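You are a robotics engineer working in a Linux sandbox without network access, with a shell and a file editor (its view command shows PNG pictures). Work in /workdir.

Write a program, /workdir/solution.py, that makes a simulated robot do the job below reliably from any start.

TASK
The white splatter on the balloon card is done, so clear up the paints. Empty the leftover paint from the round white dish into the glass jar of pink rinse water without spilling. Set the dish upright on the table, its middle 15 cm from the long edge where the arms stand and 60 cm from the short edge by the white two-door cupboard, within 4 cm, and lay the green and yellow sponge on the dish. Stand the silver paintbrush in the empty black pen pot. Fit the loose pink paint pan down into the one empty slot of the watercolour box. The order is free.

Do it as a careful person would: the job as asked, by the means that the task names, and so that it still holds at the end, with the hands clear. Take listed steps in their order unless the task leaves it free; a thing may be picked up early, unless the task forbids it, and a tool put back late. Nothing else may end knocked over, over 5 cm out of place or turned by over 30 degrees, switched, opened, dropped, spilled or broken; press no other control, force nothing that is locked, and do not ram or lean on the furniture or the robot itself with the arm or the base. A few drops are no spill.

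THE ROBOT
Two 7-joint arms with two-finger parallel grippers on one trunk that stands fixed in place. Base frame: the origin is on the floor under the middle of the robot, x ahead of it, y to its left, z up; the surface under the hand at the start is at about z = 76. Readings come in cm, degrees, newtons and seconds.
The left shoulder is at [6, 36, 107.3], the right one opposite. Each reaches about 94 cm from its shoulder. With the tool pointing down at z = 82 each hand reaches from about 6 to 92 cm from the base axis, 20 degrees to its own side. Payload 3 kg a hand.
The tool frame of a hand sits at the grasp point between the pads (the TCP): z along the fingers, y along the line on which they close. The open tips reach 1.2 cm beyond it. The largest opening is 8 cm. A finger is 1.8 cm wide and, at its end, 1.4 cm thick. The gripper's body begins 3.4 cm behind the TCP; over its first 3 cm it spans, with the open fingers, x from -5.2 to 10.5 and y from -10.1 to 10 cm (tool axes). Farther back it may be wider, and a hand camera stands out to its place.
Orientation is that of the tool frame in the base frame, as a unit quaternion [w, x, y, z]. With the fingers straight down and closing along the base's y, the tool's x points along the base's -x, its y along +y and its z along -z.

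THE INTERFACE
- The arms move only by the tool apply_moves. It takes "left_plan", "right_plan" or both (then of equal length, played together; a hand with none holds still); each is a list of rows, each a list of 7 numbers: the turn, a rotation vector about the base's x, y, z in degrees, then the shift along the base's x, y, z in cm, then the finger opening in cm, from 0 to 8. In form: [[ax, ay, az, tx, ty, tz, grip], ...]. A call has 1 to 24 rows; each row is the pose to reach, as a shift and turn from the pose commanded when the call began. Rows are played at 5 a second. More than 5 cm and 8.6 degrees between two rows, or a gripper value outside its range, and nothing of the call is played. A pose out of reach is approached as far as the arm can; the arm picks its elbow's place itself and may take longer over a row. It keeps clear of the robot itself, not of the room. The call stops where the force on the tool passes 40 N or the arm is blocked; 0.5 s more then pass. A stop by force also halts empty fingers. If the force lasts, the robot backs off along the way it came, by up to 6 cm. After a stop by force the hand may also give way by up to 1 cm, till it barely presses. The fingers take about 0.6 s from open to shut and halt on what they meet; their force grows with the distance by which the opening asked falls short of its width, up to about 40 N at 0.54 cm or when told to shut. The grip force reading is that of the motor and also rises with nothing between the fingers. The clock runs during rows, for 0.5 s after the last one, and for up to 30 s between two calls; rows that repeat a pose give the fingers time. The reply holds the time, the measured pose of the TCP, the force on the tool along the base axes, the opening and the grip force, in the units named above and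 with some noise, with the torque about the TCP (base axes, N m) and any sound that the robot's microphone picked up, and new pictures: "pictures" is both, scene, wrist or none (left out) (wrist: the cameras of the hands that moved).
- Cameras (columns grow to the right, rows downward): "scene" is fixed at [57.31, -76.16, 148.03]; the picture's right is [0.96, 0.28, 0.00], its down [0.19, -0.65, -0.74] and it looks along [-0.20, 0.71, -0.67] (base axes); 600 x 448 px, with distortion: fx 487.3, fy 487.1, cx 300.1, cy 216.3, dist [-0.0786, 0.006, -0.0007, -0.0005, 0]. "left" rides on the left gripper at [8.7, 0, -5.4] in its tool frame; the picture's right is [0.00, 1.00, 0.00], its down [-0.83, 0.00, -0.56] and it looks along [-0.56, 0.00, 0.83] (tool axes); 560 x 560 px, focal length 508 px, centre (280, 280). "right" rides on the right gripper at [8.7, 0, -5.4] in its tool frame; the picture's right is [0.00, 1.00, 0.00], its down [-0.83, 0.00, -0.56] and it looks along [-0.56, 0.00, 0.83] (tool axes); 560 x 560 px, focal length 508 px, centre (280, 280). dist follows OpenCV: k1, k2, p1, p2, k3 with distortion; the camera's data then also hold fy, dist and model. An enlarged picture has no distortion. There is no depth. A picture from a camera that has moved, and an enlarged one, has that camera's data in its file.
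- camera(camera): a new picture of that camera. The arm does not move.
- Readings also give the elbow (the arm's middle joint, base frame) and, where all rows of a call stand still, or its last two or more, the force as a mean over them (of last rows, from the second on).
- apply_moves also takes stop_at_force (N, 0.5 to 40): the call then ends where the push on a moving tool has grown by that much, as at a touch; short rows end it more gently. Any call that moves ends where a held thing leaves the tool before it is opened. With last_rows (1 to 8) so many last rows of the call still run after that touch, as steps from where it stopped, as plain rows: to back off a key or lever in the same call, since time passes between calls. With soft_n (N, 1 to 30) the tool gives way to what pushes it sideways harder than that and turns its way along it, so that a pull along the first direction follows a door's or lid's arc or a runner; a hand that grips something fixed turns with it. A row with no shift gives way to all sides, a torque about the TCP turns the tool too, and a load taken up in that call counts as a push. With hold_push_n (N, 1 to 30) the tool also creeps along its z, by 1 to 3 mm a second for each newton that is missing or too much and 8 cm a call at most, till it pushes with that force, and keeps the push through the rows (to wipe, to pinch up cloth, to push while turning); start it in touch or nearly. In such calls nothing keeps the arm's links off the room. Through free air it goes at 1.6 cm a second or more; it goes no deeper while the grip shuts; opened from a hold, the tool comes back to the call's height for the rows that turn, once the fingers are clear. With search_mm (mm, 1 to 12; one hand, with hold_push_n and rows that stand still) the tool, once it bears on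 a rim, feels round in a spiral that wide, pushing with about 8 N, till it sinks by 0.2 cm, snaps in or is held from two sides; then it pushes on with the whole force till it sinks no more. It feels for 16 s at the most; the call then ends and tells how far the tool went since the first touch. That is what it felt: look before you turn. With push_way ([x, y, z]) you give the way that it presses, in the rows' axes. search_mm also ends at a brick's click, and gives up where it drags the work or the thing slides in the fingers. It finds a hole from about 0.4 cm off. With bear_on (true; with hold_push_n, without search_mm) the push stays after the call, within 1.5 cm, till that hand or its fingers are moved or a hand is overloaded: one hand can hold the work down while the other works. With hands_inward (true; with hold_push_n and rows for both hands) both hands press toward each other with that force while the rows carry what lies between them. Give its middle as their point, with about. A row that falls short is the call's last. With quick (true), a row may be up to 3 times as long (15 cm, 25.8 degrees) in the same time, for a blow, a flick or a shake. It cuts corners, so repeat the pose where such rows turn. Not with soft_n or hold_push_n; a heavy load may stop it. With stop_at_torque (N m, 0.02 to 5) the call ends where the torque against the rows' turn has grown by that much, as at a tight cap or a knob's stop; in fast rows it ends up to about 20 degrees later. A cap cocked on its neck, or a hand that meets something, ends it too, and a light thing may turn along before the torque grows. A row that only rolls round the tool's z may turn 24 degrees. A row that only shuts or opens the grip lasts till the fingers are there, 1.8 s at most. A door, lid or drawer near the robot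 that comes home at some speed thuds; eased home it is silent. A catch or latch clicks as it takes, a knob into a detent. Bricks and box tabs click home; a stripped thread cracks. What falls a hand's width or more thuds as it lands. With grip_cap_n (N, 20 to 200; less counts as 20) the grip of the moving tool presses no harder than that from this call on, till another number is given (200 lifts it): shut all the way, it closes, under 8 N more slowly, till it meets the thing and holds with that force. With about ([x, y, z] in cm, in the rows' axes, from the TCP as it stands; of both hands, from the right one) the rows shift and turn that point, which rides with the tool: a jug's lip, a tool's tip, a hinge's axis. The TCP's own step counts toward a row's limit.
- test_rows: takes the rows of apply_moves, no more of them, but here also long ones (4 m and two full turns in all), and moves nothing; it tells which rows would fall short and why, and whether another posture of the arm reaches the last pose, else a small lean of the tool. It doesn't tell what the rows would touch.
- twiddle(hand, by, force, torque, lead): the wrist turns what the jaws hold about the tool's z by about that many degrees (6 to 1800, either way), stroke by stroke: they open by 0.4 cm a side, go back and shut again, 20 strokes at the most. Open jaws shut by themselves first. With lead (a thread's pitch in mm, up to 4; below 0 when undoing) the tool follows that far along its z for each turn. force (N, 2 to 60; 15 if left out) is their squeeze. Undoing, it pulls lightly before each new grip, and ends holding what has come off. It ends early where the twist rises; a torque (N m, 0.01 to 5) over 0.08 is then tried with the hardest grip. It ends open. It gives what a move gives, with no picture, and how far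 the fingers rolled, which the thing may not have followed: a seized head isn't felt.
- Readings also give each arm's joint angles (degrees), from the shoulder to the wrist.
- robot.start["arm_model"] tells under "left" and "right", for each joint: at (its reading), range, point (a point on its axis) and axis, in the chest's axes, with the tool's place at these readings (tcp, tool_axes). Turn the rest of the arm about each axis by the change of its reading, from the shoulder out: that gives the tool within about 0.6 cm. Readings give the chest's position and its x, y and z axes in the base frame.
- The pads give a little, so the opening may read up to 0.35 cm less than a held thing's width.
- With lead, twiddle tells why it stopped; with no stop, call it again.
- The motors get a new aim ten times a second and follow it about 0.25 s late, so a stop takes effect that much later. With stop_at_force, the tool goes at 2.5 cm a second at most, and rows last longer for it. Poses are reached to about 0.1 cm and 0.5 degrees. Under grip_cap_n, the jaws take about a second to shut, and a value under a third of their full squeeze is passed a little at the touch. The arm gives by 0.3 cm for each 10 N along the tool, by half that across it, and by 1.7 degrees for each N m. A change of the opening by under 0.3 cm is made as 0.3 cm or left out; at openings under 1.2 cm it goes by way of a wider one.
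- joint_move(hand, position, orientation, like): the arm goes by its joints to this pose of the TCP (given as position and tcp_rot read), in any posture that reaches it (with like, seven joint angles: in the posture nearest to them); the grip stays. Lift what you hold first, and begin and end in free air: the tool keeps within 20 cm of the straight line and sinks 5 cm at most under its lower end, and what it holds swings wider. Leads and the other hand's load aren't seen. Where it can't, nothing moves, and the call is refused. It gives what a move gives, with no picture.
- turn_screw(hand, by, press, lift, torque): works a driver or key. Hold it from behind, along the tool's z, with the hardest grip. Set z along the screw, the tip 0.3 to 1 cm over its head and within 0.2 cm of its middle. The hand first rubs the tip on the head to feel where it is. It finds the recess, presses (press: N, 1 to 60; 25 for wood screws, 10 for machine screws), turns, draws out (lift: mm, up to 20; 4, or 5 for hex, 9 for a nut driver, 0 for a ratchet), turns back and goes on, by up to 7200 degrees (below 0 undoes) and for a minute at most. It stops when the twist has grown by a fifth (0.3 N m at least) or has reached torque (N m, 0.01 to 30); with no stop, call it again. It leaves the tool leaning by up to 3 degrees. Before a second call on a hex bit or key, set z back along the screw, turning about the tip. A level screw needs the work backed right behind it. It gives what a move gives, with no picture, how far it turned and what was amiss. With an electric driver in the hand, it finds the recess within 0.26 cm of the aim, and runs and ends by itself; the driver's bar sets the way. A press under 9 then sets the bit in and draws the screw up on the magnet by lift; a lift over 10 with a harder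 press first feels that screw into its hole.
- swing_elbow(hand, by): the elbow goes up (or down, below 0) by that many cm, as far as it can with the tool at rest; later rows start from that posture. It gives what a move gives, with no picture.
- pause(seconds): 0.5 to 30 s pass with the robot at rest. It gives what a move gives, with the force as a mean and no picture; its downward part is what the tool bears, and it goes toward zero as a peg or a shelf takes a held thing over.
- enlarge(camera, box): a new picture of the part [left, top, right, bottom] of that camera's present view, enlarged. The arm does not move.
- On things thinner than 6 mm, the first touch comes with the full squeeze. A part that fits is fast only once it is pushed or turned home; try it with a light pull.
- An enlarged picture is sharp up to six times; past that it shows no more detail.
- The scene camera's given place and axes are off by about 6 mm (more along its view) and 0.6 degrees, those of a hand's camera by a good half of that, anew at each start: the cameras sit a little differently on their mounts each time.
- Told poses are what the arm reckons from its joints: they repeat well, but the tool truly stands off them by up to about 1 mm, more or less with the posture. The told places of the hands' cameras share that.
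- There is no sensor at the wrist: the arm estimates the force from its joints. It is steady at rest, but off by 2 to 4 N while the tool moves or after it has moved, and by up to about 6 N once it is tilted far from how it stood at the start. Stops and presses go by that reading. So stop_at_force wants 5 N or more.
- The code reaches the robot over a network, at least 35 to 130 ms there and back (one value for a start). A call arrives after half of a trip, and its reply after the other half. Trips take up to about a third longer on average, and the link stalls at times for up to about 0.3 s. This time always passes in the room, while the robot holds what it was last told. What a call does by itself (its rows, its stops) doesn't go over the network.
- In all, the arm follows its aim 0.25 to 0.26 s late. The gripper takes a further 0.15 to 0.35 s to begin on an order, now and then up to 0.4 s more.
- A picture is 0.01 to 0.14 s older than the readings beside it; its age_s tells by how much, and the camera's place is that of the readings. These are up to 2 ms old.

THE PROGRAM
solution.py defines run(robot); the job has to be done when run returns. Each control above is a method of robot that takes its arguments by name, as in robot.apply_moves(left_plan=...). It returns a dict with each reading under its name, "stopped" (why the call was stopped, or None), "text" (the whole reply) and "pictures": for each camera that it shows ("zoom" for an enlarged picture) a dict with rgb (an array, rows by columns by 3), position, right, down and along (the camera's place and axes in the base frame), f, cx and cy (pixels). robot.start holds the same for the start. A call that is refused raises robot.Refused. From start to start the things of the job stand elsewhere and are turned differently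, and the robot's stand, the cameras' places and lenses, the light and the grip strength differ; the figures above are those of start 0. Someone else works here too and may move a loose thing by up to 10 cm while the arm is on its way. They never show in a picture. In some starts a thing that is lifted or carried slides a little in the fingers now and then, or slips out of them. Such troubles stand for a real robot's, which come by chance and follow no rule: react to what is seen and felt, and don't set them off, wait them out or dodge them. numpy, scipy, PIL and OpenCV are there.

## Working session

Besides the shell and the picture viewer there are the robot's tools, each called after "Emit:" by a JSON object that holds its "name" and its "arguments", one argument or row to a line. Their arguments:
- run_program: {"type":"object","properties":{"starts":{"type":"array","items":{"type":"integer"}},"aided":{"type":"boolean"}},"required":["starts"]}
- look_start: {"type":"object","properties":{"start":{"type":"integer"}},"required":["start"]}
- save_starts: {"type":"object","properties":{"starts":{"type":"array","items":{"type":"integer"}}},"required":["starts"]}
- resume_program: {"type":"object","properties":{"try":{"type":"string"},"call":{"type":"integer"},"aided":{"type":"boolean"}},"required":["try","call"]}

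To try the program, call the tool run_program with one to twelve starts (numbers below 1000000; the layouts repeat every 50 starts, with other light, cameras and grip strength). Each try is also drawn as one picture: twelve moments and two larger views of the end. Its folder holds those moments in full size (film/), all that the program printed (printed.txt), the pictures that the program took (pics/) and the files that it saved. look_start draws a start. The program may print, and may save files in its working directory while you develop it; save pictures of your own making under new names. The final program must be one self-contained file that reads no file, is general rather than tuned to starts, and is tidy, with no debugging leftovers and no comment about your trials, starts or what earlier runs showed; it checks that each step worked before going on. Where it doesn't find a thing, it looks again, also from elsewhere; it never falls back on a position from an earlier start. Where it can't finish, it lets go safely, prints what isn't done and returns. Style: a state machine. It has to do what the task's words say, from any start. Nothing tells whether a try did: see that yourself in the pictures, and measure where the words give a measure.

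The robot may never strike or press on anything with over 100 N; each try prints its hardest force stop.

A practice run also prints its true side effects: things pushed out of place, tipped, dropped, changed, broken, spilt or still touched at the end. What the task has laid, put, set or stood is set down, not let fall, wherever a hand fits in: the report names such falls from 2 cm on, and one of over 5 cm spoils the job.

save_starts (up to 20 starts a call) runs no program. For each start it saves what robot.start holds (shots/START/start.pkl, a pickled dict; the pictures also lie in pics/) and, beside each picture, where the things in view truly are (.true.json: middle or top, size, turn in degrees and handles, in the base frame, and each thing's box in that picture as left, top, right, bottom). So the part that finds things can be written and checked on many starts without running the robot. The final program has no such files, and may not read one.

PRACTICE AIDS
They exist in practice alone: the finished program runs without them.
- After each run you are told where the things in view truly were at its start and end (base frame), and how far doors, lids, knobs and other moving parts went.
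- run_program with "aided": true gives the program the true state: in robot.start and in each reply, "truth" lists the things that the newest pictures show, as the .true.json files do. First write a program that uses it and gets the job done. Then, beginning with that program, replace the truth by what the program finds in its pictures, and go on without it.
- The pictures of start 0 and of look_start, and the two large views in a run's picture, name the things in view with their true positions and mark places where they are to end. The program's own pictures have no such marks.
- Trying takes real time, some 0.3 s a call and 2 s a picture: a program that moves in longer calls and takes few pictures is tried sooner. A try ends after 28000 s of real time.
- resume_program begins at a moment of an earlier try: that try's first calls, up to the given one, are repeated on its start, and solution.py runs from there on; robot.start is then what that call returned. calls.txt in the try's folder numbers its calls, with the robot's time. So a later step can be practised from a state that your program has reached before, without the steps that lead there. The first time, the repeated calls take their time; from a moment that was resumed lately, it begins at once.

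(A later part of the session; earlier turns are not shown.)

Emit:
{"name": "run_program", "arguments": {
  "starts": [100,101,102,103,104,105,106,107],
  "aided": true
}}

```text
start 100: the program ran to its end; ended at 535 s after 327 calls; force stops 0; side effects: none; picture: runs/026_start100/film.png
truly, at the start (base frame, cm): rose paint pan middle [29.1, -35.0, 76.6], turned 38.0 degrees; slot of the rose pan in the watercolour box top [73.6, -10.0, 76.8], turned -60.0 degrees; mixing dish middle [22.2, -9.5, 77.4], turned 9.0 degrees; rinsing jar middle [37.2, 32.7, 81.0], turned 161.0 degrees; craft table top [62.0, -25.0, 76.0], turned -90.0 degrees; round paintbrush middle [62.6, -25.1, 77.7], turned 90.0 degrees; pen pot top [36.5, 11.5, 76.4], turned -89.0 degrees; sponge middle [23.8, -22.3, 77.6]; pen pot middle [36.5, 11.5, 80.9], turned -89.0 degrees; ochre paint pan middle [51.7, 2.8, 77.3], turned -60.0 degrees; rust paint pan middle [54.4, -2.0, 77.4], turned -60.0 degrees; cobalt paint pan middle [55.4, 4.9, 77.3], turned -60.0 degrees
truly, at the end (base frame, cm): rose paint pan middle [73.5, -10.0, 77.4], turned 119.0 degrees; slot of the rose pan in the watercolour box top [73.4, -10.0, 76.8], turned -61.0 degrees; mixing dish middle [32.4, -0.2, 77.4], turned -15.0 degrees; rinsing jar middle [37.2, 32.7, 81.0], turned 161.0 degrees; craft table top [62.0, -25.0, 76.0], turned -90.0 degrees; round paintbrush middle [35.4, 13.4, 85.3], turned 120.0 degrees; pen pot top [36.7, 11.2, 76.4], turned -89.0 degrees; sponge middle [32.4, -0.2, 80.4]; happy birthday stamp middle [52.5, -72.0, 77.4], turned -86.0 degrees
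truly, parts that move: water mister trigger turns from 0 (shut) to 20 (open) degrees: -0 at the start, -0 to -0 on the way, -0 at the end; chalk drawer slides from 0 (shut) to 105 (open) mm: 0 at the start, 0 to 0 on the way, 0 at the end
[cam 1.15 [ 0.3 -0.1 -0.1]] [cam 1.14 [-0.1  0.3  0.1]] @31:take_pan @45:fit_pan {drop pan 0.7 at [ 29. -35.  82.]} pan: dropped
@49:recover @53:take_pan pan: the pan is not where it was seen
@68:relay-pan @98:take_pan @110:fit_pan [rel [-0.01 -0.06  0.  ]] @126:take_dish @139:pour @163:set_dish @178:take_sponge @189:lay_sponge {drop sponge 2.5 at [ 29. -12.  90.]}    @192 heard: thud
sponge: dropped
@193:recover [sponge_is_held False #46] [sponge_is_held False #47] [sponge_is_held False #48] [sponge_is_held False #49] [sponge_is_held False #50] [sponge_is_held False #51] [sponge_is_held False #52] [sponge_is_held False #53] [sponge_is_held False #54] [sponge_is_held False #55] [sponge_is_held False #56] [sponge_is_held False #57] [sponge_is_held False #58] [sponge_is_held False #59] @209:take_sponge @225:lay_sponge @241:take_brush [find brush off [-0.11  0.82  0.05] #72] @261:stand_brush {drop brush 0.9 at [ 63. -37.  89.]}    @264 heard: thud
brush: dropped
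@265:recover @267:take_brush @284:stand_brush @300:inspect @320:park calls 327 wall 576 cpu 79

start 101: the program ran to its end; ended at 481 s after 294 calls; force stops 0; side effects: none; picture: runs/026_start101/film.png
truly, at the start (base frame, cm): rose paint pan middle [37.8, -30.2, 76.6], turned 26.0 degrees; slot of the rose pan in the watercolour box top [78.6, -5.0, 76.8], turned -60.0 degrees; mixing dish middle [41.1, -3.6, 77.4], turned -140.0 degrees; rinsing jar middle [28.0, 37.2, 81.0], turned 38.0 degrees; craft table top [67.0, -20.0, 76.0], turned -90.0 degrees; round paintbrush middle [67.6, -20.1, 77.7], turned 90.0 degrees; pen pot top [43.7, 37.8, 76.4], turned 134.0 degrees; sponge middle [28.1, -19.4, 77.6]; balloon card middle [64.6, -18.8, 76.0], turned -90.0 degrees
truly, at the end (base frame, cm): rose paint pan middle [78.5, -5.0, 77.4], turned 119.0 degrees; slot of the rose pan in the watercolour box top [78.5, -5.0, 76.8], turned -60.0 degrees; mixing dish middle [37.9, 4.4, 77.4], turned -151.0 degrees; rinsing jar middle [28.0, 37.2, 81.0], turned 38.0 degrees; craft table top [67.0, -20.0, 76.0], turned -90.0 degrees; round paintbrush middle [42.4, 40.0, 85.3], turned 120.0 degrees; pen pot top [43.7, 37.8, 76.4], turned 134.0 degrees; sponge middle [38.1, 4.6, 80.4]
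[cam 1.09 [0.1 0.3 0. ]] [cam 1.20 [-0.2  0.2 -0.1]] @32:take_pan @51:fit_pan {drop pan 0.6 at [ 38. -30.  82.]} pan: dropped
@55:recover @59:take_pan @75:fit_pan [rel [0.   0.03 0.01]] @92:take_dish @104:pour @128:set_dish @143:take_sponge @154:lay_sponge {drop sponge 2.5 at [33. -8. 90.]}    @157 heard: thud
sponge: dropped
@158:recover [sponge_is_held False #40] [sponge_is_held False #41] [sponge_is_held False #42] [sponge_is_held False #43] [sponge_is_held False #44] [sponge_is_held False #45] [sponge_is_held False #46] [sponge_is_held False #47] [sponge_is_held False #48] [sponge_is_held False #49] [sponge_is_held False #50] [sponge_is_held False #51] [sponge_is_held False #52] [sponge_is_held False #53] @174:take_sponge    stop @187 apply_moves stopped in row 2 (left hand): the held thing left the tool; the commanded pose is now the 
@191:lay_sponge @207:take_brush @228:stand_brush {drop brush 0.4 at [ 67. -32.  84.]} brush: dropped
@232:recover @236:take_brush @252:stand_brush @268:inspect @289:park calls 294 wall 548 cpu 73

start 102: the program ran to its end; ended at 581 s after 290 calls; force stops 0; side effects: sponge was dropped, not set down; picture: runs/026_start102/film.png
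truly, at the start (base frame, cm): rose paint pan middle [31.6, -4.8, 76.6], turned 29.0 degrees; slot of the rose pan in the watercolour box top [73.6, -5.0, 76.8], turned -60.0 degrees; mixing dish middle [41.6, -0.8, 77.4], turned -173.0 degrees; rinsing jar middle [36.9, 31.0, 81.0], turned 59.0 degrees; craft table top [62.0, -20.0, 76.0], turned -90.0 degrees; round paintbrush middle [62.6, -20.2, 77.7], turned 90.0 degrees; pen pot top [23.2, 22.2, 76.4], turned -175.0 degrees; sponge middle [30.2, -18.1, 77.6]
truly, at the end (base frame, cm): rose paint pan middle [73.5, -5.0, 77.4], turned -60.0 degrees; slot of the rose pan in the watercolour box top [73.5, -5.0, 76.8], turned -60.0 degrees; mixing dish middle [32.5, 4.8, 77.4], turned -169.0 degrees; rinsing jar middle [36.9, 31.0, 81.0], turned 59.0 degrees; craft table top [62.0, -20.0, 76.0], turned -90.0 degrees; round paintbrush middle [21.2, 23.9, 85.3], turned 140.0 degrees; pen pot top [23.2, 22.2, 76.4], turned -175.0 degrees; sponge middle [32.3, -3.1, 78.7]
truly, parts that move: water mister trigger turns from 0 (shut) to 20 (open) degrees: -0 at the start, -0 to -0 on the way, -0 at the end; chalk drawer slides from 0 (shut) to 105 (open) mm: 0 at the start, 0 to 0 on the way, 0 at the end; tags drawer slides from 0 (shut) to 105 (open) mm: 0 at the start, 0 to 0 on the way, 0 at the end
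[cam 1.13 [-0.3  0.2 -0.2]] [cam 1.16 [-0.  -0.3 -0.3]] @32:take_pan @45:fit_pan {drop pan 1.3 at [35. -5. 83.]} pan: dropped
@49:recover @53:take_pan @58:relay-pan @83:take_pan @94:fit_pan [rel [-0.05  0.02 -0.01]] @110:take_dish @128:pour [stay jar 0.70 n2414 #35] @152:set_dish @166:take_sponge @177:lay_sponge {drop sponge 3.2 at [33. -2. 90.]} sponge: dropped
@181:recover [sponge_is_held False #44] [sponge_is_held False #45] [sponge_is_held False #46] [sponge_is_held False #47] [sponge_is_held False #48] [sponge_is_held False #49] [sponge_is_held False #50] [sponge_is_held False #51] [sponge_is_held False #52] [sponge_is_held False #53] [sponge_is_held False #54] [sponge_is_held False #55] [sponge_is_held False #56] [sponge_is_held False #57] @197:take_sponge @201:relay-sponge sponge: there is no spot to lay the sponge on
@201:recover @201:take_sponge @204:relay-sponge sponge: there is no spot to lay the sponge on
@204:recover @204:take_sponge @207:relay-sponge sponge: there is no spot to lay the sponge on
@207:recover @207:take_sponge sponge: no arm can handle the sponge where it lies
@210:recover @210:take_brush @231:stand_brush {drop brush 1.0 at [ 63. -32.  90.]}    @234 heard: thud
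brush: dropped
@235:recover @237:take_brush @256:stand_brush @272:inspect @284:park Not done: lay the sponge on the dish
calls 290 wall 685 cpu 222

start 103: the program ran to its end; ended at 598 s after 344 calls; force stops 0; side effects: round brush was dropped, not set down; picture: runs/026_start103/film.png
truly, at the start (base frame, cm): rose paint pan middle [43.5, -18.4, 76.6], turned -131.0 degrees; slot of the rose pan in the watercolour box top [73.6, -5.0, 76.8], turned -60.0 degrees; mixing dish middle [38.5, 0.1, 77.4], turned 134.0 degrees; rinsing jar middle [36.0, 30.1, 81.0], turned -95.0 degrees; craft table top [62.0, -20.0, 76.0], turned -90.0 degrees; round paintbrush middle [62.6, -20.2, 77.7], turned 90.0 degrees; sponge middle [33.0, -17.2, 77.6]; pen pot middle [62.3, 24.6, 80.9], turned -99.0 degrees; olive paint pan middle [59.0, 12.0, 77.3], turned -60.0 degrees; white paint pan middle [62.6, -11.3, 77.4], turned -60.0 degrees; crimson paint pan middle [62.7, 14.0, 77.3], turned -60.0 degrees; cobalt paint pan middle [55.4, 9.9, 77.3], turned -60.0 degrees; balloon card middle [59.6, -18.8, 76.0], turned -90.0 degrees; black paint pan middle [59.8, -6.5, 77.4], turned -60.0 degrees; ochre paint pan middle [51.7, 7.8, 77.3], turned -60.0 degrees; purple paint pan middle [66.2, -9.2, 77.4], turned -60.0 degrees
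truly, at the end (base frame, cm): rose paint pan middle [73.5, -5.1, 77.4], turned 119.0 degrees; slot of the rose pan in the watercolour box top [73.6, -5.2, 76.8], turned -61.0 degrees; mixing dish middle [32.3, 4.8, 77.4], turned 134.0 degrees; rinsing jar middle [36.0, 30.1, 81.0], turned -95.0 degrees; craft table top [62.0, -20.0, 76.0], turned -90.0 degrees; round paintbrush middle [58.2, 6.2, 78.4], turned 97.0 degrees; pen pot top [62.3, 24.6, 76.4], turned -99.0 degrees; sponge middle [32.1, 4.9, 80.4]; happy birthday stamp middle [52.5, -67.0, 77.4], turned -86.0 degrees
truly, parts that move: water mister trigger turns from 0 (shut) to 20 (open) degrees: -0 at the start, -0 to -0 on the way, -0 at the end
[cam 1.09 [ 0.1 -0.2 -0.9]] [cam 1.16 [-0.2 -0.3 -0.3]] @33:take_pan pan: the pan is not where it was seen
@59:fit_pan {drop pan 3.3 at [62. -7. 83.]} pan: dropped
@63:recover @67:take_pan @85:fit_pan [rel [-0.01 -0.05 -0.13]] @101:take_dish @113:pour @136:set_dish @150:take_sponge    stop @158 apply_moves stopped in row 2 (left hand): the held thing left the tool; the commanded pose is now the 
@162:lay_sponge @179:take_brush @191:stand_brush {drop brush 3.2 at [58. -2. 89.]}    @194 heard: thud
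brush: dropped
@195:recover @197:take_brush [find brush off [ 0.21 -2.56 -1.03] #52] [find brush off [ 0.26 -2.51 -1.03] #53] brush: the brush has slipped out
@219:recover @223:take_brush [no brush #54] [scan brush off [-0.1  -0.82 -1.03] #55] [find brush off [ 0.22 -2.39 -1.03] #56] [find brush off [ 0.22 -2.22 -1.03] #57] brush: the brush has slipped out
@252:recover @256:take_brush [no brush #58] [no brush #59] [scan brush off [ 0.38 -1.33 -1.03] #60] [find brush off [ 0.28 -2.31 -1.03] #61] [find brush off [ 0.3  -2.21 -1.03] #62] brush: the brush has slipped out
@291:recover @295:take_brush [no brush #63] [scan brush off [ 0.49 -1.12 -1.03] #64] [find brush off [ 0.38 -1.96 -1.03] #65] [find brush off [ 0.31 -2.04 -1.03] #66] brush: the brush has slipped out
@322:recover @326:inspect @339:park Not done: stand the brush in the pot
calls 344 wall 608 cpu 96

start 104: the program ran to its end; ended at 466 s after 248 calls; force stops 0; side effects: round brush was dropped, not set down; picture: runs/026_start104/film.png
truly, at the start (base frame, cm): rose paint pan middle [45.2, 0.2, 76.6], turned 175.0 degrees; slot of the rose pan in the watercolour box top [83.6, -5.0, 76.8], turned -60.0 degrees; mixing dish middle [34.4, 4.0, 77.4], turned -131.0 degrees; rinsing jar middle [47.3, 28.8, 81.0], turned -179.0 degrees; craft table top [72.0, -20.0, 76.0], turned -90.0 degrees; round paintbrush middle [72.6, -20.2, 77.7], turned 90.0 degrees; pen pot top [75.9, 25.3, 76.4], turned -41.0 degrees; sponge middle [30.9, -17.1, 77.6]
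truly, at the end (base frame, cm): rose paint pan middle [83.4, -5.0, 77.4], turned -61.0 degrees; slot of the rose pan in the watercolour box top [83.4, -5.1, 76.8], turned -61.0 degrees; mixing dish middle [43.1, 4.8, 77.4], turned -154.0 degrees; rinsing jar middle [47.3, 28.8, 81.0], turned -179.0 degrees; craft table top [72.0, -20.0, 76.0], turned -90.0 degrees; round paintbrush middle [66.0, 17.1, 77.9], turned 104.0 degrees; pen pot top [75.9, 25.3, 76.4], turned -41.0 degrees; sponge middle [42.9, 4.8, 80.4]
truly, parts that move: stamp press lid turns from 0 (shut) to 178 (open) degrees: -0.2 at the start, -0.2 to -0.2 on the way, -0.2 at the end
[cam 1.14 [-0.5  0.  -0.5]] [cam 1.13 [-0.   0.1  0.1]] @32:take_pan @45:fit_pan {drop pan 2.2 at [58. -2. 84.]} pan: dropped
@49:recover @53:take_pan @69:fit_pan [rel [-0.13 -0.02 -0.03]] @85:take_dish @102:pour @125:set_dish @139:take_sponge @150:lay_sponge {drop sponge 2.2 at [36. -9. 90.]}    @153 heard: thud
sponge: dropped
@154:recover [sponge_is_held False #40] [sponge_is_held False #41] [sponge_is_held False #42] [sponge_is_held False #43] [sponge_is_held False #44] [sponge_is_held False #45] [sponge_is_held False #46] [sponge_is_held False #47] [sponge_is_held False #48] [sponge_is_held False #49] [sponge_is_held False #50] [sponge_is_held False #51] [sponge_is_held False #52] [sponge_is_held False #53] @170:take_sponge @186:lay_sponge @202:take_brush @214:stand_brush {drop brush 3.4 at [68.  3. 89.]}    @218 heard: thud
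brush: dropped
@219:recover @221:take_brush [scan brush off [-0.57  1.93 -0.43] #67] @226:relay-brush brush: there is no spot to lay the brush on
@226:recover @226:take_brush @230:relay-brush brush: there is no spot to lay the brush on
@230:recover @230:take_brush @233:relay-brush brush: there is no spot to lay the brush on
@233:recover @233:take_brush brush: no arm can handle the brush where it lies
@236:recover @236:inspect @243:park Not done: stand the brush in the pot
calls 248 wall 610 cpu 137

start 105: the program ran to its end; ended at 520 s after 311 calls; force stops 0; side effects: none; picture: runs/026_start105/film.png
truly, at the start (base frame, cm): rose paint pan middle [32.0, -19.9, 76.6], turned 44.0 degrees; slot of the rose pan in the watercolour box top [73.6, -5.0, 76.8], turned -60.0 degrees; mixing dish middle [34.7, 1.4, 77.4], turned 61.0 degrees; rinsing jar middle [24.5, 26.1, 81.0], turned 150.0 degrees; craft table top [62.0, -20.0, 76.0], turned -90.0 degrees; round paintbrush middle [62.6, -20.2, 77.7], turned 90.0 degrees; pen pot top [40.8, 30.5, 76.4], turned -10.0 degrees; sponge middle [22.2, -10.8, 77.6]; balloon card middle [59.6, -18.8, 76.0], turned -90.0 degrees; white paint pan middle [62.6, -11.3, 77.4], turned -60.0 degrees; black paint pan middle [59.8, -6.5, 77.4], turned -60.0 degrees; purple paint pan middle [66.2, -9.2, 77.4], turned -60.0 degrees; indigo paint pan middle [63.5, -4.4, 77.4], turned -60.0 degrees; sepia paint pan middle [57.1, -1.7, 77.4], turned -60.0 degrees; sky blue paint pan middle [69.9, -7.1, 77.4], turned -60.0 degrees; navy paint pan middle [60.8, 0.3, 77.4], turned -60.0 degrees
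truly, at the end (base frame, cm): rose paint pan middle [73.4, -4.9, 77.4], turned -61.0 degrees; slot of the rose pan in the watercolour box top [73.4, -5.0, 76.8], turned -61.0 degrees; mixing dish middle [33.1, 4.9, 77.4], turned 63.0 degrees; rinsing jar middle [24.5, 26.1, 81.0], turned 150.0 degrees; craft table top [62.0, -20.0, 76.0], turned -90.0 degrees; round paintbrush middle [40.4, 32.8, 85.3], turned 100.0 degrees; pen pot top [40.9, 30.2, 76.4], turned -10.0 degrees; sponge middle [32.9, 4.8, 80.4]; happy birthday stamp middle [52.5, -67.0, 77.4], turned -86.0 degrees
truly, parts that move: water mister trigger turns from 0 (shut) to 20 (open) degrees: -0 at the start, -0 to -0 on the way, -0 at the end
[cam 1.15 [ 0.1 -0.2 -0.2]] [cam 1.10 [-0.2  0.1 -0.7]] @32:take_pan @50:fit_pan {drop pan 1.1 at [ 33. -19.  84.]} pan: dropped
@54:recover @58:take_pan @84:fit_pan [rel [ 0.01 -0.01 -0.02]] @101:take_dish @122:pour @145:set_dish @160:take_sponge @180:lay_sponge {drop sponge 1.8 at [26. -6. 90.]}    @183 heard: thud
sponge: dropped
@184:recover [sponge_is_held False #40] [sponge_is_held False #41] [sponge_is_held False #42] [sponge_is_held False #43] [sponge_is_held False #44] [sponge_is_held False #45] [sponge_is_held False #46] [sponge_is_held False #47] [sponge_is_held False #48] [sponge_is_held False #49] [sponge_is_held False #50] [sponge_is_held False #51] [sponge_is_held False #52] [sponge_is_held False #53] @200:take_sponge @216:lay_sponge @232:take_brush @244:stand_brush {drop brush 1.2 at [ 61. -28.  90.]}    @247 heard: thud
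brush: dropped
@248:recover @250:take_brush @275:stand_brush @291:inspect @305:park calls 311 wall 627 cpu 69

start 106: the program ran to its end; ended at 518 s after 310 calls; force stops 0; side effects: none; picture: runs/026_start106/film.png
truly, at the start (base frame, cm): rose paint pan middle [25.0, -36.6, 76.6], turned -136.0 degrees; slot of the rose pan in the watercolour box top [73.6, -10.0, 76.8], turned -60.0 degrees; mixing dish middle [31.9, 1.9, 77.4], turned -131.0 degrees; rinsing jar middle [51.8, 20.6, 81.0], turned -155.0 degrees; craft table top [62.0, -25.0, 76.0], turned -90.0 degrees; round paintbrush middle [62.6, -25.1, 77.7], turned 90.0 degrees; pen pot top [25.4, 23.7, 76.4], turned -5.0 degrees; sponge middle [24.2, -18.1, 77.6]; balloon card middle [59.6, -23.8, 76.0], turned -90.0 degrees; large wash brush middle [76.2, 46.6, 86.3], turned -74.0 degrees; white paint pan middle [62.6, -16.3, 77.4], turned -60.0 degrees; black paint pan middle [59.8, -11.5, 77.4], turned -60.0 degrees; clean water jar middle [80.0, 25.0, 80.2], turned -90.0 degrees
truly, at the end (base frame, cm): rose paint pan middle [73.5, -10.0, 77.4], turned 120.0 degrees; slot of the rose pan in the watercolour box top [73.5, -10.0, 76.8], turned -60.0 degrees; mixing dish middle [32.1, -0.1, 77.4], turned -124.0 degrees; rinsing jar middle [51.8, 20.6, 81.0], turned -155.0 degrees; craft table top [62.0, -25.0, 76.0], turned -90.0 degrees; round paintbrush middle [23.2, 25.1, 85.3], turned 143.0 degrees; pen pot top [25.4, 23.7, 76.4], turned -5.0 degrees; sponge middle [32.3, 0.1, 80.4]
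truly, parts that move: water mister trigger turns from 0 (shut) to 20 (open) degrees: -0 at the start, -0 to -0 on the way, -0 at the end
[cam 1.14 [-0.2  0.1  0.4]] [cam 1.12 [ 0.1  0.  -0.2]] @32:take_pan @46:fit_pan {drop pan 0.6 at [ 25. -37.  82.]} pan: dropped
@50:recover @54:take_pan @59:relay-pan @87:take_pan @98:fit_pan [rel [ 0.   -0.03  0.04]] @114:take_dish @127:pour @150:set_dish @164:take_sponge @175:lay_sponge {drop sponge 0.5 at [ 24. -18.  84.]}    @178 heard: thud
sponge: dropped
@179:recover [sponge_is_held False #44] [sponge_is_held False #45] [sponge_is_held False #46] [sponge_is_held False #47] [sponge_is_held False #48] [sponge_is_held False #49] [sponge_is_held False #50] [sponge_is_held False #51] [sponge_is_held False #52] [sponge_is_held False #53] [sponge_is_held False #54] [sponge_is_held False #55] [sponge_is_held False #56] [sponge_is_held False #57] @197:take_sponge @211:lay_sponge @227:take_brush [find brush off [-0.05  0.81  0.07] #70] @248:stand_brush {drop brush 1.2 at [ 61. -35.  90.]}    @251 heard: thud
brush: dropped
@252:recover @254:take_brush @271:stand_brush @287:inspect @304:park calls 310 wall 572 cpu 75

start 107: the program ran to its end; ended at 1507 s after 933 calls; force stops 0; side effects: none; picture: runs/026_start107/film.png
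truly, at the start (base frame, cm): rose paint pan middle [48.6, -43.2, 76.6], turned 14.0 degrees; slot of the rose pan in the watercolour box top [73.6, -10.0, 76.8], turned -60.0 degrees; mixing dish middle [38.2, -1.9, 77.4], turned 114.0 degrees; rinsing jar middle [25.1, 11.8, 81.0], turned -88.0 degrees; craft table top [62.0, -25.0, 76.0], turned -90.0 degrees; round paintbrush middle [62.6, -25.1, 77.7], turned 90.0 degrees; pen pot top [61.7, 19.7, 76.4], turned 102.0 degrees; sponge middle [41.8, -23.0, 77.6]; pen pot middle [61.7, 19.7, 80.9], turned 102.0 degrees; olive paint pan middle [59.0, 7.0, 77.3], turned -60.0 degrees; crimson paint pan middle [62.7, 9.1, 77.3], turned -60.0 degrees; cobalt paint pan middle [55.4, 4.9, 77.3], turned -60.0 degrees; ochre paint pan middle [51.7, 2.8, 77.3], turned -60.0 degrees; pine paint pan middle [61.7, 2.2, 77.4], turned -60.0 degrees; orange paint pan middle [65.4, 4.3, 77.3], turned -60.0 degrees; violet paint pan middle [58.1, 0.1, 77.4], turned -60.0 degrees
truly, at the end (base frame, cm): rose paint pan middle [68.9, -18.4, 77.8], turned 93.0 degrees; slot of the rose pan in the watercolour box top [73.6, -10.0, 76.8], turned -60.0 degrees; mixing dish middle [32.6, -0.1, 77.4], turned 113.0 degrees; rinsing jar middle [25.1, 11.8, 81.0], turned -88.0 degrees; craft table top [62.0, -25.0, 76.0], turned -90.0 degrees; round paintbrush middle [57.8, -13.0, 78.6], turned 83.0 degrees; pen pot top [61.7, 19.7, 76.4], turned 102.0 degrees; sponge middle [32.8, 0.1, 80.4]
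truly, parts that move: water mister trigger turns from 0 (shut) to 20 (open) degrees: -0 at the start, -0 to -0 on the way, -0 at the end; chalk drawer slides from 0 (shut) to 105 (open) mm: 0 at the start, 0 to 0 on the way, 0 at the end; tags drawer slides from 0 (shut) to 105 (open) mm: 0 at the start, 0 to 0 on the way, 0 at the end
o pan #77] [no pan #78] [no pan #79] pan: cannot find the pan
@408:recover @408:take_pan [no pan #80] [no pan #81] [no pan #82] [no pan #83] [no pan #84] [no pan #85] [no pan #86] [no pan #87] [no pan #88] [no pan #89] [no pan #90] [no pan #91] [no pan #92] [no pan #93] [no pan #94] [no pan #95] [no pan #96] [no pan #97] [no pan #98] [no pan #99] [no pan #100] [no pan #101] [no pan #102] pan: cannot find the pan
@523:recover @523:take_dish @536:pour @559:set_dish @573:take_sponge @591:lay_sponge {drop sponge 1.7 at [ 40. -18.  90.]}    @594 heard: thud
sponge: dropped
@595:recover [sponge_is_held False #121] [sponge_is_held False #122] [sponge_is_held False #123] [sponge_is_held False #124] [sponge_is_held False #125] [sponge_is_held False #126] [sponge_is_held False #127] [sponge_is_held False #128] [sponge_is_held False #129] [sponge_is_held False #130] [sponge_is_held False #131] [sponge_is_held False #132] [sponge_is_held False #133] [sponge_is_held False #134] @611:take_sponge @638:lay_sponge @654:take_brush @666:stand_brush {drop brush 2.0 at [ 62. -23.  89.]}    @669 heard: thud
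brush: dropped
@670:recover @672:take_brush [no brush #150] brush: the brush is not where it was seen
[no brush #153] brush: the brush is not where it was seen
[no brush #156] brush: the brush is not where it was seen
[no brush #159] brush: the brush is not where it was seen
brush: the brush does not stay where it was seen
@731:recover @731:take_brush [no brush #163] brush: the brush is not where it was seen
[no brush #166] brush: the brush is not where it was seen
[no brush #169] brush: the brush is not where it was seen
[no brush #172] brush: the brush is not where it was seen
brush: the brush does not stay where it was seen
@789:recover @789:take_brush [no brush #176] brush: the brush is not where it was seen
[no brush #179] brush: the brush is not where it was seen
[no brush #182] brush: the brush is not where it was seen
[no brush #185] brush: the brush is not where it was seen
brush: the brush does not stay where it was seen
@853:recover @853:take_brush [no brush #189] brush: the brush is not where it was seen
[no brush #192] brush: the brush is not where it was seen
[no brush #195] brush: the brush is not where it was seen
[no brush #198] brush: the brush is not where it was seen
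brush: the brush does not stay where it was seen
@922:recover @922:inspect @926:park Not done: fit the pink pan into its slot
Not done: stand the brush in the pot
calls 933 wall 1036 cpu 185
```

```bash
cd /workdir; ls; ls runs | tail -5; du -sh runs; wc -l src/*.py; df -h /workdir | tail -1
```

```text
__pycache__
dev
pics
runs
shots
solution.py
src
start0
view
026_start103
026_start104
026_start105
026_start106
026_start107
5.4G	runs
  139 src/p1_head.py
  474 src/p2_vision.py
  359 src/p3_motion.py
  640 src/p4_job.py
 1612 total
/dev/vda        252G  7.0G   75G   9% /
```

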